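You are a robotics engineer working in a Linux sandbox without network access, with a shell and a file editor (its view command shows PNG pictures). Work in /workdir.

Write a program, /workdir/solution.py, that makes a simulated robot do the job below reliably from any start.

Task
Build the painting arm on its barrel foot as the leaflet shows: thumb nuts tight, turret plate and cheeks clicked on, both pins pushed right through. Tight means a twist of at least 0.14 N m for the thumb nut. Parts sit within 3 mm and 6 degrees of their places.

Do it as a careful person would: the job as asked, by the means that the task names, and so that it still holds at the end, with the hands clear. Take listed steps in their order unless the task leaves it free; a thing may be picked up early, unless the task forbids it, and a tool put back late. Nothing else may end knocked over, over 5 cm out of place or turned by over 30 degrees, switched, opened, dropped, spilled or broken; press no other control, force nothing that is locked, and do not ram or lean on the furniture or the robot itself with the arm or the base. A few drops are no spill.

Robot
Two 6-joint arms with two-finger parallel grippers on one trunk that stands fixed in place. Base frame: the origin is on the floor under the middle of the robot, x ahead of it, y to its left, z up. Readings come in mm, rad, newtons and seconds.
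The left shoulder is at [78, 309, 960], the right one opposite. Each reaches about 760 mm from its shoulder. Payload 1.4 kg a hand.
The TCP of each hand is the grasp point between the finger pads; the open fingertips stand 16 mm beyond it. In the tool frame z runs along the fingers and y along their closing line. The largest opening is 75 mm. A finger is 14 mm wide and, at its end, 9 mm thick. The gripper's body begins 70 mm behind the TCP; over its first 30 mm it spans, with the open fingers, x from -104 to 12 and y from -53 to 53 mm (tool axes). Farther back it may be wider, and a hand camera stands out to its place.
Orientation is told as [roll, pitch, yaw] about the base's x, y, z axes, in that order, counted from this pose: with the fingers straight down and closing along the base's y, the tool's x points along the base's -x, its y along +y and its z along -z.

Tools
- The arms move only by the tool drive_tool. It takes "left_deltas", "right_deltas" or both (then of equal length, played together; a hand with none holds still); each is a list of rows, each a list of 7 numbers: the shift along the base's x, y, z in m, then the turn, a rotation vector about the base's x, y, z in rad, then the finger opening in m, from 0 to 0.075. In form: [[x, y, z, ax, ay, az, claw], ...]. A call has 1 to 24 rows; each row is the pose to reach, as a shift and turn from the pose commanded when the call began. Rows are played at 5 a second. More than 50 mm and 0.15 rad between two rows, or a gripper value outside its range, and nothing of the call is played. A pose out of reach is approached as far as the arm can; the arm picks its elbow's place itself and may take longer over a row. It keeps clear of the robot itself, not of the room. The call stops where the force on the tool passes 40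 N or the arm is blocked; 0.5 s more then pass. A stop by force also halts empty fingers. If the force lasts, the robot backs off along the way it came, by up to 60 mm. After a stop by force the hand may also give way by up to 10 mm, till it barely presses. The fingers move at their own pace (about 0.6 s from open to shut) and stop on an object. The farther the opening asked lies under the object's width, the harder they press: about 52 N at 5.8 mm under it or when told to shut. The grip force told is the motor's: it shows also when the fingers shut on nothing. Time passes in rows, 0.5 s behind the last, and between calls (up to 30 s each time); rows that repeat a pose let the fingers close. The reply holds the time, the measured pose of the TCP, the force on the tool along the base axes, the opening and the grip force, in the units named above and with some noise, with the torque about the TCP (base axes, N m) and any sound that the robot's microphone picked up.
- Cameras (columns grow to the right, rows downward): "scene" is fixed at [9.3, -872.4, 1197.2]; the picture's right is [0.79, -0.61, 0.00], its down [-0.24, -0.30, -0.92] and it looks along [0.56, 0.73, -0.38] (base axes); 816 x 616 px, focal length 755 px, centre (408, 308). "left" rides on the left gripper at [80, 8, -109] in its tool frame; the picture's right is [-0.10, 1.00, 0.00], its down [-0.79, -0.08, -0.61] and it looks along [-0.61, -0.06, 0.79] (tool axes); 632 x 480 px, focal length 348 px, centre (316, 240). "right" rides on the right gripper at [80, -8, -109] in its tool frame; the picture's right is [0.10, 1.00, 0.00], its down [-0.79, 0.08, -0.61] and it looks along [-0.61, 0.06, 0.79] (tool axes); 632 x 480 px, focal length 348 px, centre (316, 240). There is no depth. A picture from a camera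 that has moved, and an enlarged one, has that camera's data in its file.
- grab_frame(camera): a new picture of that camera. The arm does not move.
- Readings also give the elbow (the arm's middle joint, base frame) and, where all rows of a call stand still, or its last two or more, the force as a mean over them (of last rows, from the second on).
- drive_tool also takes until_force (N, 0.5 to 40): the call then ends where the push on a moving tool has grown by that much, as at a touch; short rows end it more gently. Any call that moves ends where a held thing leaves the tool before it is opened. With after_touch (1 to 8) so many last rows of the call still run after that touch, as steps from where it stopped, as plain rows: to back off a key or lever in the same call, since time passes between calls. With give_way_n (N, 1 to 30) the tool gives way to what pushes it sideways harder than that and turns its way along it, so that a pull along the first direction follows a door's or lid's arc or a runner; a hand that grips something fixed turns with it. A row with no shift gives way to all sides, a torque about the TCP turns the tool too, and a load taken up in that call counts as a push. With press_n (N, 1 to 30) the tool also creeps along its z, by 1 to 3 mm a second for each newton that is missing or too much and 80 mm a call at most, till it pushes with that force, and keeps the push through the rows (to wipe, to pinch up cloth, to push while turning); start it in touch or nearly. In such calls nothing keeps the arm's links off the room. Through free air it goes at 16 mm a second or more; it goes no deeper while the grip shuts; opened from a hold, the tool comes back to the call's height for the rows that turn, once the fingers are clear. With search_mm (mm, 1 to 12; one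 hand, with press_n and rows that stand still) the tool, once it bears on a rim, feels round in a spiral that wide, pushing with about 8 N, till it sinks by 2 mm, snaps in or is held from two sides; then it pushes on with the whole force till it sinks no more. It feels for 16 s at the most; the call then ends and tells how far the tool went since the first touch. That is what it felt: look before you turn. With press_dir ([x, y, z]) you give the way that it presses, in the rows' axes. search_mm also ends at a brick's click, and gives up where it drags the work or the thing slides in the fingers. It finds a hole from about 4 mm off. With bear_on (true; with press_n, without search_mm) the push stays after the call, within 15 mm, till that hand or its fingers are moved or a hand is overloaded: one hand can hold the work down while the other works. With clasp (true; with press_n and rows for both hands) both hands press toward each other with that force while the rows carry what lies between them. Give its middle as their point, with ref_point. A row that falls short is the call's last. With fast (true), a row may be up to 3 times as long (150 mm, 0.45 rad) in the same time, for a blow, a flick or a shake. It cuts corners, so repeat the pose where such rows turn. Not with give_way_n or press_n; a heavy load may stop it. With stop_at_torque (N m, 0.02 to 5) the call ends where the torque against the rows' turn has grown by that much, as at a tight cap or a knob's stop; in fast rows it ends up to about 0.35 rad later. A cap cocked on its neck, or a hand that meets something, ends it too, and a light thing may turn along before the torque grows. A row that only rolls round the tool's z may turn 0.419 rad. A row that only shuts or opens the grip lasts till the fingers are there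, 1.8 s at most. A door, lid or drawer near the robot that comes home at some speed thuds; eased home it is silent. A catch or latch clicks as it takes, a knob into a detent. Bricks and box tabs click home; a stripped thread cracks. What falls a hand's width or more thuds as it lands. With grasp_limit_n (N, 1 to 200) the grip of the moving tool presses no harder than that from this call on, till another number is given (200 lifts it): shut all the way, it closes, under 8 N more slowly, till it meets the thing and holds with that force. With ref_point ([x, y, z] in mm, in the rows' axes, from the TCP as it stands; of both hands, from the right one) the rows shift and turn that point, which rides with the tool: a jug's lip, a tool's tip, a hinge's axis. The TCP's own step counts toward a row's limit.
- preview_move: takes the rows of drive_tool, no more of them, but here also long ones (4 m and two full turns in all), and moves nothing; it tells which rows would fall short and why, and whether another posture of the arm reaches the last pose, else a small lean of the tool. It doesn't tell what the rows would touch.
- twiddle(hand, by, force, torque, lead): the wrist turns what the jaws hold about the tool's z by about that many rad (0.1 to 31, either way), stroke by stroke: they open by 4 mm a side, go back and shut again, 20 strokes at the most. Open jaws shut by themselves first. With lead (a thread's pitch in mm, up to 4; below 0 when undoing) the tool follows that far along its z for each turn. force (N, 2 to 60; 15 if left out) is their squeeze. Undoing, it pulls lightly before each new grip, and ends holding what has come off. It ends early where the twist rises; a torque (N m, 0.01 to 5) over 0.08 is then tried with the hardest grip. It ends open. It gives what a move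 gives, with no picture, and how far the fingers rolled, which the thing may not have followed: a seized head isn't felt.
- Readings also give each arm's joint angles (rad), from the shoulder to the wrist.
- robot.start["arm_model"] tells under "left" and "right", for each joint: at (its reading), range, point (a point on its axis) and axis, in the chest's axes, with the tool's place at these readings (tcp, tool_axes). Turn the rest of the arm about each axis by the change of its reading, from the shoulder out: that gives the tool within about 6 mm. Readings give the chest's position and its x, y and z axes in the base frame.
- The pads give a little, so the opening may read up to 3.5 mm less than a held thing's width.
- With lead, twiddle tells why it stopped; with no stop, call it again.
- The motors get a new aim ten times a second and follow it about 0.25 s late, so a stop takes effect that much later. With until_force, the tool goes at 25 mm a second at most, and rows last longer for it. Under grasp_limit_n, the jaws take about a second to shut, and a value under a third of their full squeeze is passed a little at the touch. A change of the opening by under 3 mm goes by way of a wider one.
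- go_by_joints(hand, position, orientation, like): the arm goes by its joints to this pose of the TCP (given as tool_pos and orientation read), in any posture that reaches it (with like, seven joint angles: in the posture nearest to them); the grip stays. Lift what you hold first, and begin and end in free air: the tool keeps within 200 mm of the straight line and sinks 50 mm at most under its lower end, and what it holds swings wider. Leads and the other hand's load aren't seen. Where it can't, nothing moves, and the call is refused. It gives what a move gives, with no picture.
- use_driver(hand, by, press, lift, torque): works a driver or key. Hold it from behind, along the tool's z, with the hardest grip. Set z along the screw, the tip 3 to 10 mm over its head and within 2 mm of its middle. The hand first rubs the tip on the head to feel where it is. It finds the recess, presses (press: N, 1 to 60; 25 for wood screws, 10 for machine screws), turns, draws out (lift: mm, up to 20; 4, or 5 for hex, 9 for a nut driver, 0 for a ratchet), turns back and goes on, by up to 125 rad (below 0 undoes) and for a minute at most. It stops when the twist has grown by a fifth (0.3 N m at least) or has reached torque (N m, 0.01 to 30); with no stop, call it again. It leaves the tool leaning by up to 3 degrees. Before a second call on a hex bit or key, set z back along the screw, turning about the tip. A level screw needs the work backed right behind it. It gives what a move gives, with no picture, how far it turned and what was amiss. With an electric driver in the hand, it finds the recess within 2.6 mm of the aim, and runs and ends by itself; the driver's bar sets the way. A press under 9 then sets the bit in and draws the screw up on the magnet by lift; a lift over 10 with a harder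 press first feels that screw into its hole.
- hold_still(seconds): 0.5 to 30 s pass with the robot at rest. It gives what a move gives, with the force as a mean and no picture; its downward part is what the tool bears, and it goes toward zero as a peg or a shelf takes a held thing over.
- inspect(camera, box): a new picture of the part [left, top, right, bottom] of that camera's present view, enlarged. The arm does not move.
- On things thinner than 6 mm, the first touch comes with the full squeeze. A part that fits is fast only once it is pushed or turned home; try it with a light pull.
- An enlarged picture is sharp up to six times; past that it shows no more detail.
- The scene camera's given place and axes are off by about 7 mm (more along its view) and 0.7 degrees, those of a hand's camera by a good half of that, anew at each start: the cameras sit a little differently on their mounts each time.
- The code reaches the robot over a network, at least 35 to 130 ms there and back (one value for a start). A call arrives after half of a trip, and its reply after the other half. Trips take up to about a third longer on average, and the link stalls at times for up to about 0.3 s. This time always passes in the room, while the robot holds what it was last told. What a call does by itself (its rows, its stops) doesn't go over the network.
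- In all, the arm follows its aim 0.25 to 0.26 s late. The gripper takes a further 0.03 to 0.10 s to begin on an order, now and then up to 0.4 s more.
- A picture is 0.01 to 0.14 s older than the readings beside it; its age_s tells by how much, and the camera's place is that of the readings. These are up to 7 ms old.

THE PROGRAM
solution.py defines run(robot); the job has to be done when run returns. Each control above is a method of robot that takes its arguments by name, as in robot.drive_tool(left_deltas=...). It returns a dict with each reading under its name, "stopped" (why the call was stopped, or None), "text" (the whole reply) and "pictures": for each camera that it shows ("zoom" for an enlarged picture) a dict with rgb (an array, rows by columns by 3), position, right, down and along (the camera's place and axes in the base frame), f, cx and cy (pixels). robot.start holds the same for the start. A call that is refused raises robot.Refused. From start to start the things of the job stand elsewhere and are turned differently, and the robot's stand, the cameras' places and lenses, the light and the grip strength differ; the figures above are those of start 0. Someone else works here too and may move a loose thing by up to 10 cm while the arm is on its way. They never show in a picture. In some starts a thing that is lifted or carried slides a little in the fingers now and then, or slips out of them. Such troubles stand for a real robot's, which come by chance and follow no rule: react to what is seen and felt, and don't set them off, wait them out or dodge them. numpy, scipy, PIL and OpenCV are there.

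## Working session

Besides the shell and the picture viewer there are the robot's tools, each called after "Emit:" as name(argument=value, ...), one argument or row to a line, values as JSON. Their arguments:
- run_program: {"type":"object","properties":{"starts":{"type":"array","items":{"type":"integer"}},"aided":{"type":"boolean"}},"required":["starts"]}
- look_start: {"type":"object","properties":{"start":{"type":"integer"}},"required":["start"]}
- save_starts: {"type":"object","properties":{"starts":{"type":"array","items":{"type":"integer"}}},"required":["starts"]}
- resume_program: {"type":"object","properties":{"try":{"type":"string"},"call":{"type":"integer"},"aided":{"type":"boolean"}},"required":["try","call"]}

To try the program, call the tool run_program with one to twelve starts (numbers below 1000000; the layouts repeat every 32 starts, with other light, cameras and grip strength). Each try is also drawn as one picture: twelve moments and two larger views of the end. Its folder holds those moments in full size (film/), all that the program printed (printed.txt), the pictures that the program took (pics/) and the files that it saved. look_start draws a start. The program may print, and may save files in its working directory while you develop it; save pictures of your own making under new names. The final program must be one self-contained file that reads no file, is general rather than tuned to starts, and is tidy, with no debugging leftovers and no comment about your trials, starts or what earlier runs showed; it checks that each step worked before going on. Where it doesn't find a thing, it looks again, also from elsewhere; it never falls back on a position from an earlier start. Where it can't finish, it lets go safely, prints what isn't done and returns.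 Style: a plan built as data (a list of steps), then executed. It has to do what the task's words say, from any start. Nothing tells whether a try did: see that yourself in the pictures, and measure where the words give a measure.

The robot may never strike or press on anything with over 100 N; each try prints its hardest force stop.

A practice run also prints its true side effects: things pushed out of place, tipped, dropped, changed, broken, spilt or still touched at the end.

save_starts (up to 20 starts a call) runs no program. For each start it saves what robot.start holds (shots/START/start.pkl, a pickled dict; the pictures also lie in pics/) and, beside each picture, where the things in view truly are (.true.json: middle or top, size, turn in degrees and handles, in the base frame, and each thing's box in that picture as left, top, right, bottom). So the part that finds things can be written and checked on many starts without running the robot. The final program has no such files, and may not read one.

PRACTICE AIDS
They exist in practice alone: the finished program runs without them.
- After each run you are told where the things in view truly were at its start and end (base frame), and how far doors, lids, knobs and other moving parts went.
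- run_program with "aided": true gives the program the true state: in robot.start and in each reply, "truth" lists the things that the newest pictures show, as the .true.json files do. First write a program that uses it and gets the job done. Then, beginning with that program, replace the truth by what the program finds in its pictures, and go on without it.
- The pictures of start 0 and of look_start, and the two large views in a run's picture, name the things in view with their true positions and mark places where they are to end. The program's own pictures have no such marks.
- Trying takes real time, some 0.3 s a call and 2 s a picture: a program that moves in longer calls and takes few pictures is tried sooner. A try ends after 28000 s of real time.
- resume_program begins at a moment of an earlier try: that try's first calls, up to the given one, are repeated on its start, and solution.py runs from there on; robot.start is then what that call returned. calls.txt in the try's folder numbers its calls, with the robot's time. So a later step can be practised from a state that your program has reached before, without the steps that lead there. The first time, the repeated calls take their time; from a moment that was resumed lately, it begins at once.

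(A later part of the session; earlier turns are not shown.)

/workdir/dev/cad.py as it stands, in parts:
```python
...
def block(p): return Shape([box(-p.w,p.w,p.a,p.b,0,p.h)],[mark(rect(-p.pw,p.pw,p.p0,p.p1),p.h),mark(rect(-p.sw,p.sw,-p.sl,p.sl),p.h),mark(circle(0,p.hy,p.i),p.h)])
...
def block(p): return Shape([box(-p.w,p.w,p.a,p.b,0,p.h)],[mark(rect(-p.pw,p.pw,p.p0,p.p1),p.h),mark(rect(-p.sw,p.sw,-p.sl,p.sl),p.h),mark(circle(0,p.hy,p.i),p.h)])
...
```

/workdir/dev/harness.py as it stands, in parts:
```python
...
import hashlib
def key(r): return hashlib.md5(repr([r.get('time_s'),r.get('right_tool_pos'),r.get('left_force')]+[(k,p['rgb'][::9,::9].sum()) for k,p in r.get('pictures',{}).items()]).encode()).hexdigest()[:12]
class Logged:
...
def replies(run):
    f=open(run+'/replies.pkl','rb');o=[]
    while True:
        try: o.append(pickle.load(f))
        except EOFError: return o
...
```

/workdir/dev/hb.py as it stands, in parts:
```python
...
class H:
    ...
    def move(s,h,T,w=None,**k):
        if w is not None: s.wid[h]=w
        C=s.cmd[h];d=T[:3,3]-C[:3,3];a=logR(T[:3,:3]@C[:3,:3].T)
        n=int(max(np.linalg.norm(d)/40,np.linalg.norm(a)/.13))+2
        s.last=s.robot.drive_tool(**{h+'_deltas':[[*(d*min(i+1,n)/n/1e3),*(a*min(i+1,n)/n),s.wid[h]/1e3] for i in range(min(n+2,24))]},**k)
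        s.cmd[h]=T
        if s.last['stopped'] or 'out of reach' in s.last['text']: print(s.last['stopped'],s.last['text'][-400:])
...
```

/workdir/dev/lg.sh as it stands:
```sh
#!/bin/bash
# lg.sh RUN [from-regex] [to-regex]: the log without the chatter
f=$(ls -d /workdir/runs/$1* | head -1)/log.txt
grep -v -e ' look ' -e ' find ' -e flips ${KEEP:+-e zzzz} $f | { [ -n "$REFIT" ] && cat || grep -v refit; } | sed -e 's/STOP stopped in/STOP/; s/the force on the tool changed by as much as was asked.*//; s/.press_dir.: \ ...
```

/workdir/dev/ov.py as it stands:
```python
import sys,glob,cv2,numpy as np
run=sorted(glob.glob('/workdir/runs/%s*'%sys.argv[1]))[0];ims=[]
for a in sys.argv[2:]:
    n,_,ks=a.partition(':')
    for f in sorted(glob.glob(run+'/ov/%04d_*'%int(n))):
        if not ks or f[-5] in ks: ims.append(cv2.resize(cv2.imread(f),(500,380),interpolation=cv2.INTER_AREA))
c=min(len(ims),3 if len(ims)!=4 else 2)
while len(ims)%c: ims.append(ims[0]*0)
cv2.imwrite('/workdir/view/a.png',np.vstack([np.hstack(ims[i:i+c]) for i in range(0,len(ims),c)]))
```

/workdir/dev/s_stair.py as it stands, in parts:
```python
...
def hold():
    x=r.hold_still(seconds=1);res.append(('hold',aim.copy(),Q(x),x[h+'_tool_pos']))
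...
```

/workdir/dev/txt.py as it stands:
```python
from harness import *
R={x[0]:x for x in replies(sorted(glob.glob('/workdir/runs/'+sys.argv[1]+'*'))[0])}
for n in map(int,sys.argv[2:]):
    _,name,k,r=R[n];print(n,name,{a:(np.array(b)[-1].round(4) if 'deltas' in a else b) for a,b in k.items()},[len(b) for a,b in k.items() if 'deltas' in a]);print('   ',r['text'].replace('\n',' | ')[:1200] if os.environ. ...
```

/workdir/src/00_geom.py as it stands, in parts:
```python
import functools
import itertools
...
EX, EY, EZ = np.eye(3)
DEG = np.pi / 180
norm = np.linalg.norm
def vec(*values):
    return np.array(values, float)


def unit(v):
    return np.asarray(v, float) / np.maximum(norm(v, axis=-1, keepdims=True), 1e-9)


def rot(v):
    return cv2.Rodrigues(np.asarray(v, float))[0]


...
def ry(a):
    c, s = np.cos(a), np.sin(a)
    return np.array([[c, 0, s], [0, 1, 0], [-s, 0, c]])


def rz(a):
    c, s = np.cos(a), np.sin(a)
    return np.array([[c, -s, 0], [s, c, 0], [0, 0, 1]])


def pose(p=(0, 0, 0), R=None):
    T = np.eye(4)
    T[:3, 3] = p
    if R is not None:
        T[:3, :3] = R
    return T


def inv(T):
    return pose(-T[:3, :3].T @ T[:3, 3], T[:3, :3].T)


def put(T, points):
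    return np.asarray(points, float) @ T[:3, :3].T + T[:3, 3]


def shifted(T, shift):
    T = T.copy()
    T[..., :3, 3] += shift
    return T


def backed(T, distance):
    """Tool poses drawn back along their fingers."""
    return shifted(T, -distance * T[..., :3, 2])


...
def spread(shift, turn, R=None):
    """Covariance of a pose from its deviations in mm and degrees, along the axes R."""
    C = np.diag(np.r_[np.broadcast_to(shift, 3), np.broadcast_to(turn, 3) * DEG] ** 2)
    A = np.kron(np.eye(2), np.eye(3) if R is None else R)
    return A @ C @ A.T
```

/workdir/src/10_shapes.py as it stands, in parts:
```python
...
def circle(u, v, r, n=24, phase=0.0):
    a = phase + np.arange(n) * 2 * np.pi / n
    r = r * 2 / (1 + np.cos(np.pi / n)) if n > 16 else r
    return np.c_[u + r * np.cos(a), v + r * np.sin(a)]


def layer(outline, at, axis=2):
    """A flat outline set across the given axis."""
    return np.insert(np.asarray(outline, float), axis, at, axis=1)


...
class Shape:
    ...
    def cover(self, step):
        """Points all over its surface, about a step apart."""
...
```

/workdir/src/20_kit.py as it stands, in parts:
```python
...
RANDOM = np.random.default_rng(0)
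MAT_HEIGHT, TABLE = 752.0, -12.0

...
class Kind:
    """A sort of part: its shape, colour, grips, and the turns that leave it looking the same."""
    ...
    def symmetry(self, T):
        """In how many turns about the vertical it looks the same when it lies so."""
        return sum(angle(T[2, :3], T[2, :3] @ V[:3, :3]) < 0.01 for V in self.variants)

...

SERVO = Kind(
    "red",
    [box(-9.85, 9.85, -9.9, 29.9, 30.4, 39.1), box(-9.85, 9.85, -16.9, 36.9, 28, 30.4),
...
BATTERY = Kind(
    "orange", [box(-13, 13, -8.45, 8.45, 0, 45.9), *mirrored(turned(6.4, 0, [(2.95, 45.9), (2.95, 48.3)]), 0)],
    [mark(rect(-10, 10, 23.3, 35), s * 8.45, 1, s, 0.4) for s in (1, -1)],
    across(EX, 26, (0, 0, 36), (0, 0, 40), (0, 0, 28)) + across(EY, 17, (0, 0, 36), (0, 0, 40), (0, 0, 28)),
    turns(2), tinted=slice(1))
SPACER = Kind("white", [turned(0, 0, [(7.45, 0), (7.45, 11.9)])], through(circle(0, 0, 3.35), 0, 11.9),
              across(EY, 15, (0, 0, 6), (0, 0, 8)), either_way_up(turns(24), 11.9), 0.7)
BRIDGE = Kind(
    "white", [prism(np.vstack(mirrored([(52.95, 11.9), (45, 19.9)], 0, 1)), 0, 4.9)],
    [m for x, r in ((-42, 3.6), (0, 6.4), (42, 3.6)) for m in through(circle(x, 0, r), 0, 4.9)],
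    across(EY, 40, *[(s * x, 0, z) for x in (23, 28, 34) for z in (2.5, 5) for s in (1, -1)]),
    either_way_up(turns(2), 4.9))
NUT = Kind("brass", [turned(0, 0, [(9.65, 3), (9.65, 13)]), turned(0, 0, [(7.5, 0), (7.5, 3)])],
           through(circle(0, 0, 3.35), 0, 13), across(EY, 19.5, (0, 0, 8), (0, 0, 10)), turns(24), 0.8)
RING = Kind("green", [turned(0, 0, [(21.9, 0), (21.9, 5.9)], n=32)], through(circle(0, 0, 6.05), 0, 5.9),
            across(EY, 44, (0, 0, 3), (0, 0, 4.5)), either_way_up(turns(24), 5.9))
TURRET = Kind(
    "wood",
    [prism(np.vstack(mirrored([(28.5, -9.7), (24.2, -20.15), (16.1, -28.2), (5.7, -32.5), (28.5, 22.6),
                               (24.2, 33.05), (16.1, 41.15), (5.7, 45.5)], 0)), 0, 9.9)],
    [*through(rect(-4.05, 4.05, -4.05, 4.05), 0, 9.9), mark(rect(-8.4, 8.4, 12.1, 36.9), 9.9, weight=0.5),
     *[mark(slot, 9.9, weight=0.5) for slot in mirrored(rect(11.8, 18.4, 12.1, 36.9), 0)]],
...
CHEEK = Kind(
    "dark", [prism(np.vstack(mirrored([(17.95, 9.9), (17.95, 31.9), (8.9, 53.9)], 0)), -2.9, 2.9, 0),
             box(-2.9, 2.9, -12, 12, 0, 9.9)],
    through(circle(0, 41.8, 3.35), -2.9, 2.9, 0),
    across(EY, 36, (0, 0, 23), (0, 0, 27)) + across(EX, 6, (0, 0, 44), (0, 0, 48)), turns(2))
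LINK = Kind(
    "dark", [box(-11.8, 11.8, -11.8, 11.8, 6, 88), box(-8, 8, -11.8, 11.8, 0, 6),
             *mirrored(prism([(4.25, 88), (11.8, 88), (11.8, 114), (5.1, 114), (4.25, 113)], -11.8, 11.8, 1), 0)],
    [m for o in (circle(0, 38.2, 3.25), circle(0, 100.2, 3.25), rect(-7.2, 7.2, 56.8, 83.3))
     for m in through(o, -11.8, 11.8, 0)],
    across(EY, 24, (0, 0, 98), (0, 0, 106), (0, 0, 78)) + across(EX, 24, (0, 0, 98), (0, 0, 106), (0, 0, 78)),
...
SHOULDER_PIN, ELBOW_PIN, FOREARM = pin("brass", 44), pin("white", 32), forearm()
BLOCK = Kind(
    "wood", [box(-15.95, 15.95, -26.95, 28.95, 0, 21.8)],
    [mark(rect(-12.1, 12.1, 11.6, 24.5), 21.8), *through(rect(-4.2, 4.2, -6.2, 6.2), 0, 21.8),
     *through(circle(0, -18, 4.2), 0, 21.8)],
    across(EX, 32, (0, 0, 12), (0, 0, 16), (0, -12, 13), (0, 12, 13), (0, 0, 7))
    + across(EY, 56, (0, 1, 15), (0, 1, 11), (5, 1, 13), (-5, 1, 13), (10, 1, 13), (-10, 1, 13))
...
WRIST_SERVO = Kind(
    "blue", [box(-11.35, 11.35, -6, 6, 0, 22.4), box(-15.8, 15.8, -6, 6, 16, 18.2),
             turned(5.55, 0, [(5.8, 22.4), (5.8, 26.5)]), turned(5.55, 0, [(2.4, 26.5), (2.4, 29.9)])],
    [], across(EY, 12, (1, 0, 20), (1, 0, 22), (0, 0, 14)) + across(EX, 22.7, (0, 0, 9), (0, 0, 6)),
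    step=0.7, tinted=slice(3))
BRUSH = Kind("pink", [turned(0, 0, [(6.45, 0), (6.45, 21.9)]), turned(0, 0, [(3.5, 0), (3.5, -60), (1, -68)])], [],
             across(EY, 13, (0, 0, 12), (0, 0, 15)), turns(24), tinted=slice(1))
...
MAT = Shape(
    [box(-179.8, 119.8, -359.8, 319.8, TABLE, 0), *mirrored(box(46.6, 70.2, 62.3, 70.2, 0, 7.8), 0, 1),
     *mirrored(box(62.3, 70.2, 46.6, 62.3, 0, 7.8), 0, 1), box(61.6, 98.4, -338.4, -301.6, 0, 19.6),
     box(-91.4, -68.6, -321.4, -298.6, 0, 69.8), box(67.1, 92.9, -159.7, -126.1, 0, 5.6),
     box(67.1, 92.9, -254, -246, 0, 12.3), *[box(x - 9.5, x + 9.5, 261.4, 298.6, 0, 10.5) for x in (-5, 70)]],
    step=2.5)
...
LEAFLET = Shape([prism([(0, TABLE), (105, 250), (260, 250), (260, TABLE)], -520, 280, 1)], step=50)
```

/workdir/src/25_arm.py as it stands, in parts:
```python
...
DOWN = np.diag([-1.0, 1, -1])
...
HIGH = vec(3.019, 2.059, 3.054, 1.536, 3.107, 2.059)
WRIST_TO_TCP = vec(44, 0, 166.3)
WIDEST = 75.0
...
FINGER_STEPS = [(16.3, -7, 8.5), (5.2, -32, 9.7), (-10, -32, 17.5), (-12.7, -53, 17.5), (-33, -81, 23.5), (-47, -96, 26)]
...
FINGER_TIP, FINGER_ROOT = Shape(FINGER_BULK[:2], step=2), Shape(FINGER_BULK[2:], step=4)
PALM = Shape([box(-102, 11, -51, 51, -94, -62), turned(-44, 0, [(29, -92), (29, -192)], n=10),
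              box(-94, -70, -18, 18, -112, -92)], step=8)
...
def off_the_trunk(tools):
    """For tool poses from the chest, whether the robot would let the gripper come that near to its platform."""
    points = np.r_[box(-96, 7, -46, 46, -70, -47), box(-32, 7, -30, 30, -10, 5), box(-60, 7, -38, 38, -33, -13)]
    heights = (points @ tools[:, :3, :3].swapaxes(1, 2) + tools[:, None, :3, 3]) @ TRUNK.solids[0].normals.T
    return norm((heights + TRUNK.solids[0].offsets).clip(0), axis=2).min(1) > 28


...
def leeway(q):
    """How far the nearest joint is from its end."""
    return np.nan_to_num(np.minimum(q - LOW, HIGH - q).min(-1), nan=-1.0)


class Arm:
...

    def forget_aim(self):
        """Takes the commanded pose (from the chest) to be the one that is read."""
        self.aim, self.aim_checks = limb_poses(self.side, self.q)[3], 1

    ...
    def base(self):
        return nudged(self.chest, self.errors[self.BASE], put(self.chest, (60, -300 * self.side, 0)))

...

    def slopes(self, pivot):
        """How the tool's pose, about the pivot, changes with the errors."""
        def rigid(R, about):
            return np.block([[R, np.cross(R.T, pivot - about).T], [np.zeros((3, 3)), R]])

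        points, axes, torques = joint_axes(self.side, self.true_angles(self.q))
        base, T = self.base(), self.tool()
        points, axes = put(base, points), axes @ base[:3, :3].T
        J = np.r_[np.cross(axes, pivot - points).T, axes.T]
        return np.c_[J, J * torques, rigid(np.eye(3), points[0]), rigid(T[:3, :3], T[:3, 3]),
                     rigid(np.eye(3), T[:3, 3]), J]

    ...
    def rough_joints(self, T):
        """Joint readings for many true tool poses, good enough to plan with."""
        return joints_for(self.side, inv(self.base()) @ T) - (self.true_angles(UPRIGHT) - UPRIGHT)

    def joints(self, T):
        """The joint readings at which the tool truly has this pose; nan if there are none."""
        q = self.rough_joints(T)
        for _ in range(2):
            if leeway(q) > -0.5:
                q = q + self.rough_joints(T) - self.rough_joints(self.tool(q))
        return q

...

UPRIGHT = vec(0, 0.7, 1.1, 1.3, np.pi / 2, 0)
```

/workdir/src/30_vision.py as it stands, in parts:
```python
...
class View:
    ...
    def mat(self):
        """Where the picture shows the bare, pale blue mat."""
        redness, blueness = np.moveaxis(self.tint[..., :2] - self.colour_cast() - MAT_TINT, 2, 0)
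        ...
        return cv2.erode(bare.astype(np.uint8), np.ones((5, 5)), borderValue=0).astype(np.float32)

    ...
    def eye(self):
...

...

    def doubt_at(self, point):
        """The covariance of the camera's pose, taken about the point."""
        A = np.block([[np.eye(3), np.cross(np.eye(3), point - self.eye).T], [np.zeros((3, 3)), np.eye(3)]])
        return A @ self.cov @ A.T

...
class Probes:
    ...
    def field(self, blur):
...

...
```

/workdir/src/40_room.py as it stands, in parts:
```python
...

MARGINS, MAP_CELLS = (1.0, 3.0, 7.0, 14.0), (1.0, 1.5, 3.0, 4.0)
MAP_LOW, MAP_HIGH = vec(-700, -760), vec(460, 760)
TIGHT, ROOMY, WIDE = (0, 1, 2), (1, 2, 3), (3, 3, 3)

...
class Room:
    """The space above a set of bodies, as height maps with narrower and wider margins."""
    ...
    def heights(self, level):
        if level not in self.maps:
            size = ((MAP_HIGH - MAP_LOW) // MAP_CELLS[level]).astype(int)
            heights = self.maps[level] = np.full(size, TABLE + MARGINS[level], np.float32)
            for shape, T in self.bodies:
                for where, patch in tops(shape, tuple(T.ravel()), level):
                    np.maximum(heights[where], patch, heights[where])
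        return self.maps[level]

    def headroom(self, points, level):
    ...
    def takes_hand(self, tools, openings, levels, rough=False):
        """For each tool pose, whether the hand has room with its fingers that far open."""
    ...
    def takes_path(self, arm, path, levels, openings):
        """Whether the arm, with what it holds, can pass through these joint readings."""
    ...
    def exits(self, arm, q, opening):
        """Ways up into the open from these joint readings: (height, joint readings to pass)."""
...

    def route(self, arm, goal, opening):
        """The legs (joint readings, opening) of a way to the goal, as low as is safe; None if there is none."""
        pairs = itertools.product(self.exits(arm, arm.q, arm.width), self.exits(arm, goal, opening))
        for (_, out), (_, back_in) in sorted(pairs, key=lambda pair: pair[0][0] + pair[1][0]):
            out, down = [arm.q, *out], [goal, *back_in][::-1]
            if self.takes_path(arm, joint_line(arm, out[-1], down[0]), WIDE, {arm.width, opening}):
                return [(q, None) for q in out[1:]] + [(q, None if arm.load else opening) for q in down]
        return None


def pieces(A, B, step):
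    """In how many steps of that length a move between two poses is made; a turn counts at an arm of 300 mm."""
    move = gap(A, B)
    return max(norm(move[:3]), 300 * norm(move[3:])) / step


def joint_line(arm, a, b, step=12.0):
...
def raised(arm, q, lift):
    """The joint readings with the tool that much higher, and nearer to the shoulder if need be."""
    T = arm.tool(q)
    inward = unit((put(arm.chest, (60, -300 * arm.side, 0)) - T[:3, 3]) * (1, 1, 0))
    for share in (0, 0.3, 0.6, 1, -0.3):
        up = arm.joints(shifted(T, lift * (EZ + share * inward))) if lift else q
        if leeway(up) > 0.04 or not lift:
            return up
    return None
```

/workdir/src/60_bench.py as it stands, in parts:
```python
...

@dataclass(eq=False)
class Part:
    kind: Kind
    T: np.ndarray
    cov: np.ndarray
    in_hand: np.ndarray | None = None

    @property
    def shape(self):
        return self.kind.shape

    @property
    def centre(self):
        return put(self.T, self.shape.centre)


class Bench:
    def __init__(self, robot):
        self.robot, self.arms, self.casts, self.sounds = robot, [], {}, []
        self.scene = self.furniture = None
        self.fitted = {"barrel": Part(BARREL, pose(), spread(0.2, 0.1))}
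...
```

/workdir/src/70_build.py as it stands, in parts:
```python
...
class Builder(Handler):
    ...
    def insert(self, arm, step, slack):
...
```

```bash
cd /workdir && FULL=1 python dev/txt.py 020_start9 216 217 | cut -c1-400 | grep -v -e '^right' -e chest -e elbow -e joint; dev/lg.sh 020_start9 'CHECKPOINT near cheek' | cut -c1-200 | tail -24 | head -16;  python dev/ov.py 020_start9 210:0 215:01 222:01 245:0
```

```text
216 drive_tool {'left_deltas': array([0., 0., 0., 0., 0., 0., 0.]), 'press_n': 6, 'press_dir': [-0.004942833950323376, -0.01801836246310256, -0.9998254382674445], 'search_mm': 3} [10]
217 drive_tool {'left_deltas': array([0., 0., 0., 0., 0., 0., 0.]), 'press_n': 19, 'press_dir': [-0.004811093499022623, -0.01825805862136253, -0.9998217324477012]} [10]
271 MISS [2.0 2.4 -13.5|1.0 0.7 -0.3] [-2.9 2.8 -0.6]
277 MISS [0.1 0.2 -13.7|-0.0 0.1 -0.1] [-2.5 2.5 -0.4]
278   >  {'until_force': 8} STOP row 4 (left hand): 
278 pushed [0.1 -0.6 -9.8|-0.2 0.1 -0.1] [-2.7 2.2 0.1]
279   >  {'until_force': 8} STOP row 3 (left hand): 
279 pushed [0.5 -2.0 -8.3|-0.4 0.1 -0.1] [-2.9 2.1 -0.3]
282 MISS [0.6 -2.7 -8.8|-0.5 0.0 -0.3] [-2.9 2.1 -0.3]
283 searched [1.0 -4.6 -7.5|-1.3 0.3 -0.6] [-0.8 0.1 7.0]
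288 MISS [0.2 -4.3 -7.9|-2.1 -0.1 -0.5] [0.2 -1.1 7.0]
289 Traceback (most recent call last):
  File "solution.py", line 10, in run
    b.build()
    ~~~~~~~^^
  File "/workdir/src/70_build.py", line 249, in build
    self.fit(step)
    ~~~~~~~~^^^^^^
```

View /workdir/view/a.png

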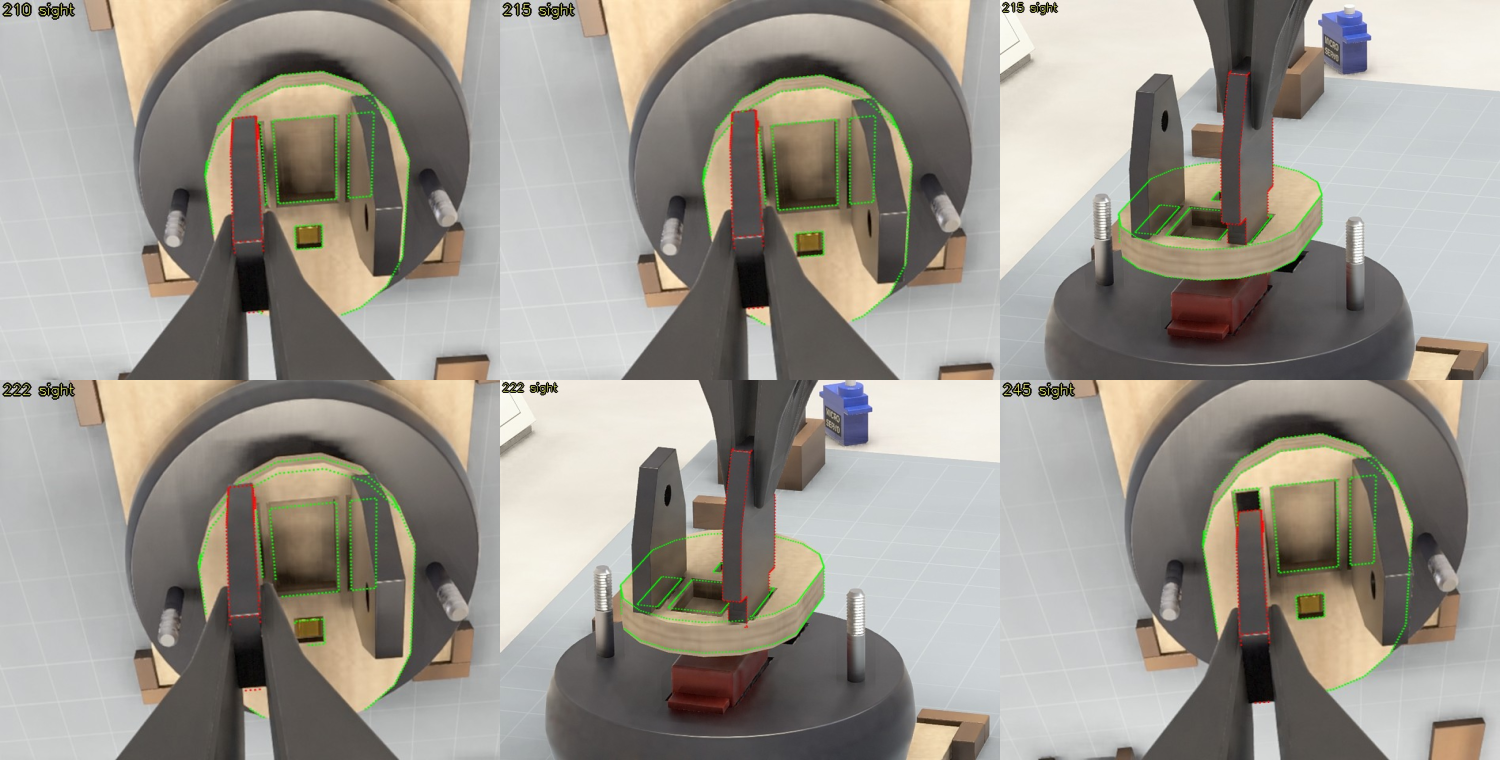

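```bash
cd /workdir && python - <<'E'
import sys;sys.path.insert(0,'dev')
from harness import *
R={x[0]:x for x in replies('runs/020_start9')}
for n in (172,216,283):
    print(n,R[n][3]['time_s'],R[n-3][3].get('time_s'),[ (k,v) for k,v in R[n][3].items() if not k.startswith(('left','right','chest','text','pict'))])
for n in (210,211,212):
    pass
for n in range(204,218):
    r=R[n][3]
    if 'left_tool_pos' in r: print(n,R[n][1],r['time_s'],r['left_tool_pos'],np.round(np.array(R[n][2].get('left_deltas',[[0]*3])[-1][:3])*1000,1),r['left_force'],r['stopped'])
E
```

```text
172 210.5 None [('stopped', 'stopped in row 10 (left hand): it sank and bears again, or is held from two sides; the commanded pose is now the measured one'), ('time_s', 210.5), ('the left tool went since the first touch', [0.1, -0.2, -0.8]), ('heard', 'snap'), ('stopped in row 10 (left hand)', 'it sank and bears again, or is held from two sides; the commanded pose is now the measured one')]
216 265.3 None [('stopped', None), ('time_s', 265.3), ('the left tool went since the first touch', [1.0, -0.6, -0.1])]
283 339.4 None [('stopped', None), ('time_s', 339.4), ('the left tool went since the first touch', [-0.4, 0.3, -0.4])]
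207 drive_tool 243.4 [392.4, 13.4, 886.5] [-0.3 -1.1 -9.8] [-1.7, 1.5, -1.1] None
211 drive_tool 245.8 [392.9, 14.9, 881.9] [ -0.4  -1.2 -15.4] [-1.4, 1.1, 0.5] stopped in row 4 (left hand): the force on the tool changed by as much as was asked; the commanded pose now lies on the row's line, as far along as the tool got
212 drive_tool 247.1 [392.6, 14.2, 882.0] [ -1.   -2.4 -10.4] [-1.6, 1.3, 1.0] stopped in row 3 (left hand): the force on the tool changed by as much as was asked; the commanded pose now lies on the row's line, as far along as the tool got
216 drive_tool 265.3 [392.3, 13.5, 880.2] [0. 0. 0.] [-2.2, 2.5, 5.1] None
217 drive_tool 267.9 [392.4, 15.3, 877.4] [0. 0. 0.] [-2.0, -1.3, 17.9] None
```

```bash
cd /workdir && for s in 9 41 73 105 15; do echo "== $s"; dev/lg.sh 020_start$s | grep -e CHECKP -e MISS -e pushed -e searched -e pressed -e PLACED | awk '/CHECKP/{printf "\n%s %s: ",$3,$4;m="";next} /MISS/{m=$3" "$4" "$5;sub(/\|.*/,"]",m);next} {x=$3" "$4" "$5;sub(/\|.*/,"]",x); if($2=="PLACED")next; printf "%s %s%s; ",m,substr($2,1,3),x;m=""}' | cut -c1-260; echo; done
```

```text
== 9

base servo: [-0.0 -0.7 -33.7] pus[0.8 0.4 0.1]; 
turret plate: [0.1 0.0 -10.2] pus[-0.4 -0.8 0.5];  pre[-0.4 -1.1 3.1]; 
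far cheek: [-1.1 -0.7 -13.2] pus[-1.8 1.4 -8.7];  pus[0.1 1.7 -8.2]; [-0.4 0.5 -8.1] sea[0.4 0.6 0.5];  pre[1.7 0.8 3.4]; 
near cheek: [0.1 -0.6 -12.6] pus[-1.0 -2.2 -8.4];  pus[-0.1 -1.9 -8.6]; [-0.2 -2.1 -8.7] sea[0.5 -2.1 -6.6];  pre[0.2 -4.7 -3.8]; [-0.6 8.4 -8.8] pus[-0.2 7.3 -8.6];  pus[0.0 6.8 -8.3]; [0.3 8.7 -8.8] sea[1.7 9.6 -8.1]; [0.1 0.2 -13.7] pus[0.1 -0.6 -9.8];  pus

== 41

base servo: [-0.6 -0.6 -32.0] pus[0.2 0.6 -1.4]; 
turret plate: [0.3 -0.4 -12.1] pus[-1.0 -0.5 0.6];  pre[-0.3 -2.1 3.3]; 
far cheek: [0.3 0.1 -13.1] pus[-0.1 1.4 -0.3];  pre[0.7 0.8 3.2]; 
near cheek: [0.3 -0.4 -13.7] pus[-0.9 0.9 -6.1];  pus[-0.4 0.8 -0.4];  pre[0.5 1.1 1.9]; 
upper link: [-0.4 0.6 -54.3] pus[-0.2 0.8 0.0]; 
shoulder pin: [47.4 0.4 0.7] pus[40.0 -1.1 0.5];  pus[19.9 -2.3 -0.2]; [47.9 -0.1 -0.1] pus[15.7 1.4 -0.1]; 

== 73

base servo: [-0.1 -0.7 -33.8] pus[0.5 0.2 -2.3];  pus[0.1 -0.1 -2.4];  pre[-0.1 0.1 -1.1]; 
turret plate: [0.0 0.1 -13.9] pus[0.2 -0.8 0.5];  pre[0.2 -1.8 3.4]; 
far cheek: [0.3 -0.6 -11.3] pus[-1.3 0.0 -0.6];  pre[-0.2 -0.3 2.8]; 
near cheek: [-0.4 -0.7 -13.6] pus[0.1 0.5 0.4];  pre[-0.4 -0.6 2.9]; 
upper link: [0.1 0.5 -56.9] pus[-0.2 0.6 0.9]; 
shoulder pin: [47.9 -0.3 -0.2] pus[42.0 1.7 3.0];  pus[32.7 0.2 2.5];  pre[26.4 0.5 4.6]; [45.1 0.0 -0.9] pus[17.0 1.8 -0.2]; 

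== 105

base servo: [0.6 -0.5 -31.0] pus[0.4 0.0 -1.6]; 
turret plate: [0.2 0.1 -13.4] pus[-0.1 0.3 0.0];  pre[1.0 -0.8 3.8]; 
far cheek: [-0.6 -0.6 -13.4] pus[-0.3 -1.0 -9.8];  pus[-1.1 -1.6 -9.5]; [-0.8 -2.7 -9.1] sea[-0.4 -1.9 -6.9];  pre[1.1 0.2 3.0]; 
near cheek: [-0.2 0.0 -13.0] pus[-1.0 -1.2 -8.7];  pus[-1.6 -2.0 -7.5]; [-0.3 -1.2 -8.7] sea[2.0 -1.2 -6.5];  pre[0.9 -4.1 -4.4]; [-0.3 -0.5 -8.7] pus[-0.0 1.1 -1.2];  pre[0.4 -0.6 2.4]; 
upper link: [0.1 1.0 -53.0] pus[-0.1 0.7 0.6]; 
shoulder pin: [47.8 0.3 0.6] pus[16.6 -1.0 -0.6]; 

== 15

base servo: [0.7 0.2 -30.3] pus[0.1 -0.9 -5.8]; 
turret plate: [-0.3 0.9 -13.4] pus[-0.0 0.1 1.1];  pre[0.7 -0.4 3.3]; 
far cheek: [0.0 -0.6 -15.9] pus[-1.5 0.6 -8.7];  pus[-1.5 0.8 -9.9]; [-1.2 2.7 -9.5] sea[-1.5 4.8 -7.6]; [3.1 0.7 -12.9] pus[0.5 0.8 -9.0];  pus[-0.2 -0.5 0.6];  pre[0.6 -0.1 3.4]; 
near cheek: [-1.0 0.7 -14.0] pus[-0.9 -0.4 0.4];  pre[-0.9 -0.5 1.9]; 
upper link: [-0.3 -0.3 -52.8] pus[1.2 -0.9 -0.7]; 
shoulder pin: [48.4 0.1 0.8] pus[17.7 0.9 0.4]; 
forearm cpu: [-0.4 -0.1 -32.0] pus[0.0 -1.2 0.6]; 
elbow pin: [35.3 0.8 -0.2] pus[15.7 -0.8 -0.5]; 
wrist block: 
```

```bash
cd /workdir && grep -l "left the tool" runs/*/log.txt; grep -B8 -A2 "left the tool" runs/019_start15/log.txt | cut -c1-220; cat dev/truth.py | head -40; ls shots | tr '\n' ' '; du -sh runs; df -h /workdir | tail -1
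```

```text
runs/019_start15/log.txt
115 plan left 0.59 57.00 0 None [70.0 200.2 20.9|122.0 122.0 -10.7]
121 look left False 0.57 192.18 [0.5 0.5 0.4|-0.1 -0.2 0.0] 1.64
123 refit TURRET ((0.69 [0.2 0.1 0.0|0.1 -0.1 -0.1]) (0.69 [0.2 0.1 0.0|0.1 -0.1 -0.1])) 405.73 (0.04 0.13)
125 at grasp [-0.1 0.3 -1.7|0.5 0.1 0.4] [-0.1 0.0 0.4]
126 closed 57.00 56.10 [-0.1 0.9 -1.5|0.2 0.3 0.1] [0.6 0.2 0.4]
129 look left False 0.57 103.61 [0.2 0.4 -0.5|-0.1 0.0 0.0] 1.34
130 refit TURRET ((0.60 [0.0 -0.6 -0.1|-0.1 0.3 0.1])) 214.80 (0.19 0.20)
131 lifted 56.10 [0.1 0.1 0.8|0.2 0.1 -0.1]
133   > drive_tool {} STOP stopped in row 9 (left hand): the held thing left the tool; the commanded pose is now the measured one 
133 Traceback (most recent call last):
  File "solution.py", line 10, in run
import json,numpy as np
def truth(s):
    seen={}
    for c in ('scene','left','right'):
        for t in json.load(open(f'/workdir/shots/{s}/pics/000_{c}.true.json'))['things']:
            seen[(t['name'],tuple(t['centre']))]=t
    return [seen[k] for k in sorted(seen)]
0 1 10 11 12 13 14 15 2 3 4 5 6 7 8 9 2.3G	runs
/dev/vda        252G  3.9G   78G   5% /
```

```bash
cd /workdir
grep -e stroke -e tighten -e NUT runs/019_start1/log.txt | tail -9 | cut -c1-170
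cat > src/50_grasp.py <<'E'
# ---------------------------------------------------------------- choosing grasps

PUT_DOWN_COST = 3.0


@dataclass
class Grasps:
    """Ways to take hold of a part: tool poses in its frame by [variant, family], with a width and a cost each."""
    tools: np.ndarray
    widths: np.ndarray
    costs: np.ndarray


@functools.cache
def grasps_of(kind):
    found, points = [], kind.shape.cover(2.5)
    for (point, axis, width, cost), side, turn, (depth, extra) in itertools.product(
            kind.grips, (1, -1), np.arange(0, 360, 10) * DEG, ((7, 0), (11, 0.15), (13.5, 0.5))):
        z = rot(axis * turn) @ (EX if axis[2] else EZ)
        T = pose(point - depth * z, np.column_stack([np.cross(side * axis, z), side * axis, z]))
        x, y, z = put(inv(T), points).T
        under_finger = (x < 8.5) & np.any([(z < end + 1.5) & (x > back - 1.5) for end, back, _ in FINGER_STEPS], 0)
        if not ((under_finger & (np.abs(y) > width / 2 + 0.8)) | (z < np.where(x < 16, -58, -95))).any():
            found.append((T, width, cost + extra))
    tools, widths, costs = (np.array(column) for column in zip(*found))
    return Grasps(np.array(kind.variants)[:, None] @ tools, widths, costs)


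def pokes_at(point, way):
    """The ways to set the shut fingertips 4 mm short of a point, so as to push it along the way."""
    tip, found = box(-7, 7, -8.5, 8.5, 6, 16.3), []
    for yaw, pitch, roll in itertools.product(*(np.arange(*r) * DEG for r in ((0, 360, 15), (0, 80, 10), (0, 360, 30)))):
        R = rz(yaw) @ ry(-pitch) @ rz(roll - yaw) @ DOWN
        corners = tip @ R.T
        foremost = corners[corners @ way > (corners @ way).max() - 2.5]
        if len(foremost) > 1 and (pitch or not yaw):
            found.append(pose(point - 4 * way - foremost.mean(0), R))
    return Grasps(np.array([found]), np.full(len(found), -8.0), np.zeros(len(found)))


def flat_tops(kind, T):
    """Up to three points on top of a lying part that a fingertip can bear on, with their cost."""
    top, points = Room([(kind.shape, T)]), put(T, kind.shape.cover(2.5))
    around = top.headroom(points[:, None] + layer(circle(0, 0, 4, 8), 0), 0) + MARGINS[0]
    points, found = points[(np.abs(around) < 3).all(1)], []
    while len(points) and len(found) < 3:
        away = norm((points - put(T, kind.middle))[:, :2], axis=1)
        found.append((points[away.argmin()], away.min() / 40))
        points = points[norm(points - found[-1][0], axis=1) > 25]
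    return found


@dataclass
class Move:
    """A hold on a part, and the pose to bring it to; None for its place in the work.

    The part is first taken to be turned by 'relabel', which leaves it looking the same.
    """
    arm: Arm
    relabel: np.ndarray
    grasp: np.ndarray
    width: float
    rest: np.ndarray | None
    cost: float


class Holds:
    """Rates the holds on a part in a room. Shunned are tool poses that have failed."""

    def __init__(self, room, arms, kind, grasps=None, shunned=()):
        self.room, self.arms, self.kind, self.shunned = room, arms, kind, shunned
        self.grasps = grasps or grasps_of(kind)

    def at(self, T, way=-EZ, stroke=20.0, among=True, rough=False):
        """The cost of each [arm, variant, family] hold on the part at T, where it comes in along the way."""
        tools = T @ self.grasps.tools
        costs = np.full((len(self.arms), *tools.shape[:2]), np.inf)
        for arm, out, allowed in zip(self.arms, costs, np.broadcast_to(among, costs.shape)):
            index = np.nonzero(allowed & (tools[..., 2, 2] < 0.1))
            at, widths = tools[index], self.grasps.widths[index[1]]
            q = arm.rough_joints(np.array([at, shifted(at, -(stroke + 12) * way), backed(at, 35)]))
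            spare = np.minimum(leeway(q), q[..., 2] - 0.35).min(0)
            wrist = put(inv(arm.chest), at[:, :3, 3] - 170 * at[:, :3, 2])
            ok = (spare > 0.08) & (arm.side * wrist[:, 1] < 170)
            ok[ok] = off_the_trunk(inv(arm.base()) @ at[ok])
            checks = [(at, 8, True)] + ([] if rough else [(at, 8, False), (at, 0, False), (backed(at, 20), 8, False),
                                                          (shifted(at, -stroke * way), 0, False)])
            for poses, extra, hull_only in checks:
                ok[ok] = self.room.takes_hand(poses[ok], (widths[ok] + extra).clip(0), TIGHT, hull_only)
            cost = np.arccos((at[:, :3, 2] @ way).clip(-1, 1)) + 4 * (0.3 - spare).clip(0) + 0.1 * np.abs(q[0, :, 5])
            cost[ok] += 0.5 * ~self.room.takes_hand(at[ok], widths[ok] + 14, ROOMY, rough)
            for T_failed in self.shunned:
                alike = (at[:, :3, :3] * T_failed[:3, :3]).sum((1, 2)) > 2.85
                cost += 1.5 * (alike & (norm(at[:, :3, 3] - T_failed[:3, 3], axis=1) < 20))
            out[index] = np.where(ok, cost, np.inf)
        return costs

    def distinct(self, costs, most):
        """The cheapest (arm, variant, family) entries whose holds differ clearly."""
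        chosen, order = [], np.argsort(costs, None)[:min(400, np.isfinite(costs).sum())]
        for a, variant, family in zip(*np.unravel_index(order, costs.shape)):
            T = self.grasps.tools[variant, family]
            if len(chosen) < most and all(a != b or np.abs((T - other)[:3] * (50, 50, 50, 1)).max() > 11 for b, other in chosen):
                chosen.append((a, T))
                yield a, variant, family

    def passable(self, arm, tool, opening, load=None):
        """Whether the arm has a way from its parking place to the tool's pose."""
        q = arm.joints(tool)
        return leeway(q) > 0.04 and self.room.route(arm.imagined(PARKED, opening, load), q, opening) is not None

    def sweeps(self, nut):
        """(arm, first grasp, angle) for turning the nut about its axis, the best first."""
        costs = self.at(nut, stroke=8) + self.grasps.costs
        worst, options = costs, []
        for steps in range(1, 9):
            worst = np.maximum(worst, np.roll(costs, steps, 1))
            options += [(worst[index] + 6 / steps, index, steps) for index in self.distinct(worst, 4)]
        return [(self.arms[a], self.grasps.tools[variant, family], steps * 2 * np.pi / costs.shape[1])
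                for _, (a, variant, family), steps in sorted(options)]


class Planner(Holds):
    """Finds how to bring a part to a step's goal, by way of put-downs on the mat where one grasp won't do."""

    def __init__(self, room, arms, step, goal, grasps=None, shunned=()):
        super().__init__(room, arms, step.kind, grasps, shunned)
        self.step, self.goal = step, goal
        self.places = np.min([self.at(shifted(goal, -slack * step.way), step.way, step.stroke - slack) + 0.4 * k
                              for k, slack in enumerate(step.slacks)], 0)

    def spots(self):
        """Some open places on the mat."""
        cell = MAP_CELLS[1]
        bare = np.abs(self.room.heights(1) - MARGINS[1]) < 0.1
        space = cv2.distanceTransform(bare.astype(np.uint8), cv2.DIST_L2, 5) * cell
        for _ in range(6):
            i, j = np.unravel_index(space.argmax(), space.shape)
            yield np.r_[MAP_LOW + vec(i, j) * cell, 0]
            cv2.circle(space, (int(j), int(i)), int(80 / cell), 0, -1)

    @functools.cached_property
    def stopovers(self):
        """Poses in which the part can be put down: (pose, costs of its holds by [arm, family], cost of lying so)."""
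        found, spots, flat = [], list(self.spots()), Room([])
        for rest, lean in self.kind.rests:
            rest = shifted(rest, -put(rest, self.kind.shape.centre) * (1, 1, 0))
            tools = shifted(rest @ self.grasps.tools, TABLE * EZ)
            among = flat.takes_hand(tools.reshape(-1, 4, 4), np.tile(self.grasps.widths + 8, len(tools)), TIGHT, True)
            for spot, yaw in itertools.product(spots, np.arange(0, 359 / self.kind.symmetry(rest), 30) * DEG):
                T = pose(spot, rz(yaw)) @ rest
                shadow = put(T, self.kind.shape.cover(5)) * (1, 1, 0)
                clear, spacious = (np.abs(self.room.headroom(shadow, k) + MARGINS[k]).max() < 0.1 for k in (2, 3))
                if clear and among.any():
                    costs = self.at(T, among=among.reshape(tools.shape[:2]), rough=True)
                    found.append((T, costs.min(1), PUT_DOWN_COST + 0.15 / lean + 0.7 * (not spacious)))
        return found

    @functools.cached_property
    def outlook(self):
        """The cost still to come for each [arm, family] hold, and for each stopover."""
        to_go, values = self.places.min(1), []
        for _ in range(4):
            values = [cost + (holds + self.grasps.costs + to_go).min() for _, holds, cost in self.stopovers]
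            to_go = np.min([to_go] + [s[1] + value for s, value in zip(self.stopovers, values)], 0)
        return to_go, values

    def value(self, picks):
        """The cost of the whole way to the goal, given the costs of the first holds."""
        picks = picks.min(1) + self.grasps.costs
        direct = (picks + self.places.min(1)).min()
        return direct if direct < PUT_DOWN_COST + 1.5 else (picks + self.outlook[0]).min()

    def moves(self, picks, direct=True):
        """The first moves of the plans that lead to the goal, the best first."""
        picks = picks + self.grasps.costs
        moves = self.pairs(picks, self.places, None, 12) if direct else []
        yield from (move for move in moves if move.cost < PUT_DOWN_COST + 1.5)
        moves, values = [move for move in moves if move.cost >= PUT_DOWN_COST + 1.5], self.outlook[1]
        totals = [(picks.min(1) + s[1]).min() + value for s, value in zip(self.stopovers, values)]
        for k in np.argsort(totals)[:min(10, np.isfinite(totals).sum())]:
            rest = self.stopovers[k][0]
            moves += self.pairs(picks, self.at(rest) + values[k], rest, 3)
        yield from sorted(moves, key=lambda move: move.cost)

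    def pairs(self, picks, places, rest, most):
        """The cheapest pairs of a pick and a place with the same hold."""
        variants, moves = self.kind.variants, []
        for a, _, family in self.distinct((picks.min(1) + places.min(1))[:, None], most):
            costs = picks[a, :, family, None] + places[a, :, family] + 0.4 * (1 - np.eye(len(variants)))
            i, j = np.unravel_index(costs.argmin(), costs.shape)
            moves.append(Move(self.arms[a], variants[i] @ inv(variants[j]), self.grasps.tools[j, family],
                              self.grasps.widths[family], rest, costs[i, j]))
        return sorted(moves, key=lambda move: move.cost)

    def deliverable(self, move):
        """Whether the arm can bring the part to where the move sets it down."""
        step, load = self.step, Part(self.kind, self.goal, None, inv(move.grasp))
        above = shifted(self.goal, -(step.stroke + 12) * step.way) if move.rest is None else shifted(move.rest, 15 * EZ)
        return self.passable(move.arm, above @ move.grasp, move.width, load)

    def drags(self, T, holds):
        """Moves that drag the part under a fingertip to where it is easier to hold, the best first."""
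        points, shifts = put(T, self.kind.shape.cover(5)), []
        others = Room([body for body in holds.room.bodies if body[0] is not MAT and body[0] is not LEAFLET])
        for way in layer(circle(0, 0, 1, 12), 0):
            for far in range(10, 170, 10):
                moved = points + far * way
                if any(room.headroom(moved + raised_by * EZ, level).min() < min(room.headroom(points + raised_by * EZ, level).min(), 0) - 1
                       for room, level, raised_by in ((holds.room, 0, 2), (others, 2, 8))):
                    break
                if far % 40 == 0 and moved[:, 0].min() > TABLE_EDGE + 15:
                    costs = holds.at(shifted(T, far * way), rough=True)
                    nearest = min(norm((moved.mean(0) - arm.shoulder())[:2]) for arm in self.arms)
                    ease = min(self.value(costs), 20 + abs(nearest - 420) / 30) + 4 / np.sqrt(1 + np.isfinite(costs).sum())
                    shifts.append((ease + far / 200, far * way))
        moves, with_part = [], Room(holds.room.bodies + [(self.kind.shape, T)])
        for point, extra in flat_tops(self.kind, T):
            pokes = pokes_at(point, -EZ)
            starts = Holds(with_part, self.arms, self.kind, pokes, self.shunned).at(pose())
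            tips = Holds(holds.room, self.arms, self.kind, pokes)
            for ease, shift in sorted(shifts, key=lambda entry: entry[0])[:12]:
                costs = starts
                for share in (1, 0.75, 0.5, 0.25):
                    costs = np.maximum(costs, tips.at(pose(share * shift - 4 * EZ), among=np.isfinite(costs)))
                moves += [Move(self.arms[a], pose(), inv(T) @ pokes.tools[0, k], 0, shifted(T, shift), ease + extra + costs[a, 0, k])
                          for a, _, k in tips.distinct(costs, 2)]
        return sorted(moves, key=lambda move: move.cost)


E
python - <<'E'
def sub(f,a,b,n=1):
    s=open(f).read();assert a in s,(f,a);open(f,'w').write(s.replace(a,b,n))
sub('src/00_geom.py','import functools','import copy\nimport functools')
sub('src/00_geom.py','''    return A @ C @ A.T
''','''    return A @ C @ A.T


def levered(cov, lever):
    """The covariance of a pose, taken about a point that lies so far from the one it refers to."""
    A = np.block([[np.eye(3), np.cross(np.eye(3), lever).T], [np.zeros((3, 3)), np.eye(3)]])
    return A @ cov @ A.T
''')
s=open('src/30_vision.py').read();a=s.index('    def doubt_at');b=s.index('    def slopes');open('src/30_vision.py','w').write(s[:a]+s[b:])
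sub('src/20_kit.py','MAT_HEIGHT, TABLE = 752.0, -12.0','MAT_HEIGHT, TABLE, TABLE_EDGE = 752.0, -12.0, -214.0')
sub('src/20_kit.py','''SERVO = Kind(
    "red",''','''@dataclass(eq=False)
class Part:
    """One part: its pose, the covariance of that, and its pose in the tool's frame while it is held."""
    kind: Kind
    T: np.ndarray
    cov: np.ndarray | None
    in_hand: np.ndarray | None = None
    clarity: float = 0.0    # how well the fixed camera last showed it there

    @property
    def shape(self):
        return self.kind.shape

    @property
    def centre(self):
        return put(self.T, self.shape.centre)


SERVO = Kind(
    "red",''')
sub('src/25_arm.py','''    def forget_aim(self):''','''    def imagined(self, q, width, load):
        """The same arm at other joint readings, with another load."""
        arm = copy.copy(self)
        arm.q, arm.width, arm.load = q, width, load
        return arm

    def shoulder(self):
        return put(self.chest, (60, -300 * self.side, 0))

    def forget_aim(self):''')
sub('src/25_arm.py','self.errors[self.BASE], put(self.chest, (60, -300 * self.side, 0)))','self.errors[self.BASE], self.shoulder())')
sub('src/25_arm.py','''

UPRIGHT = vec(0, 0.7, 1.1, 1.3, np.pi / 2, 0)''','')
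sub('src/25_arm.py','WRIST_TO_TCP =','UPRIGHT, PARKED = vec(0, 0.7, 1.1, 1.3, np.pi / 2, 0), vec(-0.45, -0.15, 1.3, 1.2, np.pi / 2, 0)\nWRIST_TO_TCP =')
sub('src/25_arm.py','box(-102, 11, -51, 51, -94, -62)','box(-102, 11, -51, 51, -94, -68)')
sub('src/40_room.py','inward = unit((put(arm.chest, (60, -300 * arm.side, 0)) - T[:3, 3]) * (1, 1, 0))','inward = unit((arm.shoulder() - T[:3, 3]) * (1, 1, 0))')
sub('src/40_room.py','MARGINS, MAP_CELLS = (1.0, 3.0, 7.0, 14.0), (1.0, 1.5, 3.0, 4.0)','MARGINS, MAP_CELLS = (1.0, 3.0, 7.0, 14.0, 14.0), (1.0, 1.5, 3.0, 4.0, 4.0)\nFLOORS = np.r_[np.add(MARGINS[:4], TABLE), 45]    # the last map also leaves room for things that have been moved')
sub('src/40_room.py','(1, 2, 3), (3, 3, 3)','(1, 2, 3), (4, 4, 4)')
sub('src/40_room.py','np.full(size, TABLE + MARGINS[level], np.float32)','np.full(size, FLOORS[level], np.float32)')
s=open('src/40_room.py').read();a=s.index('    def route(self');b=s.index('def pieces(')
s=s[:a]+'''    def route(self, arm, goal, opening):
        """The legs (joint readings, opening) of a way to the goal, as low as is safe; None if there is none."""
        pairs = sorted(itertools.product(self.exits(arm, arm.q, arm.width), self.exits(arm, goal, opening)),
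                       key=lambda pair: pair[0][0] + pair[1][0])
        for detour in ([], [PARKED]):
            for (_, out), (_, back_in) in pairs:
                down = [*detour, *back_in[::-1], goal]
                across = [[arm.q, *out][-1], *down[:len(detour) + 1]]
                if all(self.takes_path(arm, joint_line(arm, a, b), WIDE, {arm.width, opening})
                       for a, b in itertools.pairwise(across)):
                    return [(q, None) for q in out] + [(q, None if arm.load else opening) for q in down]
        return None


'''+s[b:]
open('src/40_room.py','w').write(s)
E
cat > src/55_plan.py <<'E'
# ---------------------------------------------------------------- the plan

@dataclass
class Step:
    """One part to fit. Its place is given in the frame of the earlier step's part that takes it."""
    name: str
    kind: Kind
    on: str
    place: tuple
    stroke: float                 # how far it goes in
    home: tuple | None = None     # its holder on the mat, if it has one
    way: np.ndarray = field(default_factory=lambda: -EZ)
    nose: tuple = (0, 0, 0)       # the point that goes in first
    back: tuple | None = None     # where a fingertip may push it home
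    slacks: tuple = (0,)          # how far short of its place it may be let go
    finish: str = "seat"          # seat, screw, click or push


PLAN = [
    Step("battery", BATTERY, "barrel", (0, -33.6, 12), 34, back=(0, 0, 48.3), slacks=(0, 5, 10)),
    Step("base servo", SERVO, "barrel", (0, 0, 18), 28, nose=(0, 10, 0), back=(0, 0, 59.8), slacks=(0, 5, 12)),
    Step("far spacer", SPACER, "barrel", (42, 0, 46), 30, slacks=(0, 6, 12)),
    Step("near spacer", SPACER, "barrel", (-42, 0, 46), 30, slacks=(0, 6, 12)),
    Step("bridge plate", BRIDGE, "barrel", (0, 0, 58), 20, home=(-35, 125, 8), slacks=(0, 3)),
    Step("far thumb nut", NUT, "barrel", (42, 0, 63), 13, slacks=(5.5,), finish="screw"),
    Step("near thumb nut", NUT, "barrel", (-42, 0, 63), 13, slacks=(5.5,), finish="screw"),
    Step("bearing ring", RING, "base servo", (0, 0, 45), 15, home=(-30, 205, 8), slacks=(0, 2, 4)),
    Step("turret plate", TURRET, "base servo", (0, 0, 51), 9, home=(70, 180, 8), back=(0, 0, 9.9), finish="click"),
    Step("far cheek", CHEEK, "turret plate", (15.1, 24.5, 0), 10, home=(70, 280, 1), back=(0, 0, 53.9), finish="click"),
    Step("near cheek", CHEEK, "turret plate", (-15.1, 24.5, 0), 10, home=(-5, 280, 1), back=(0, 0, 53.9), finish="click"),
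    Step("upper link", LINK, "turret plate", (0, 24.5, 3.8), 50, home=(80, -320, 0), back=(0, 0, 114)),
    Step("shoulder pin", SHOULDER_PIN, "upper link", (-18.1, 0, 38.2), 44, home=(-130, -130, 15), way=EX,
         nose=(44, 0, 0), back=(-12, 0, 0), slacks=(10, 18, 26), finish="push"),
    Step("forearm", FOREARM, "upper link", (0, 0, 100.2), 31, nose=(0, 0, -14)),
    Step("elbow pin", ELBOW_PIN, "upper link", (-11.9, 0, 100.2), 32, home=(-130, -190, 15), way=EX,
         nose=(32, 0, 0), back=(-12, 0, 0), slacks=(6, 12, 18), finish="push"),
    Step("wrist block", BLOCK, "forearm", (0, -83.9, 2.1), 19.5, back=(0, 0, 21.8), slacks=(0, 5)),
    Step("wrist servo", WRIST_SERVO, "wrist block", (0, 18, 5.8), 16, back=(5.55, 0, 29.9), slacks=(0, 3, 7)),
    Step("brush", BRUSH, "wrist block", (0, -18, 21.8), 68, home=(-80, -310, 70), nose=(0, 0, -68),
         back=(0, 0, 21.9), slacks=(3, 12, 25)),
]


E
```

```text
488 NUT 0.99
490 stroke 15 19.20 [3.0 -6.0 2.0] [-3.0 2.0 3.0] [2.0 -1.8 1.5] [0.1 -0.5 0.7|0.2 -0.5 -0.6]
494 stroke 16 19.00 [4.0 -1.0 2.0] [0.0 -1.0 2.0] [1.8 -2.0 0.9] [0.2 -0.1 1.0|0.0 -0.4 -0.4]
498 stroke 17 19.20 [-2.0 -1.0 1.0] [-4.0 5.0 -1.0] [-2.0 1.4 -0.2] [-0.3 -0.2 0.4|-0.1 -0.5 -0.4]
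503 refit NUT ((0.33 [0.2 -0.1 0.1|-0.2 0.4 -0.0])) 101.56 (0.10 0.30)
503 NUT 0.05
507 tighten [12.0 -3.0 -6.0] [5.0 17.0 4.0] [-0.7 -0.2 -0.7] [1.2 -0.8 2.1|0.2 -0.3 39.4]
511 tighten [22.0 21.0 -3.0] [25.0 4.0 -1.0] [0.0 -1.4 1.0] [-0.6 -0.8 0.4|0.2 -0.1 30.6]
516 refit NUT ((0.45 [0.1 0.0 -0.2|0.6 0.9 -2.1]) (0.45 [0.1 0.1 -0.2|0.6 1.0 -4.5])) 183.61 (0.05 1.37)
```

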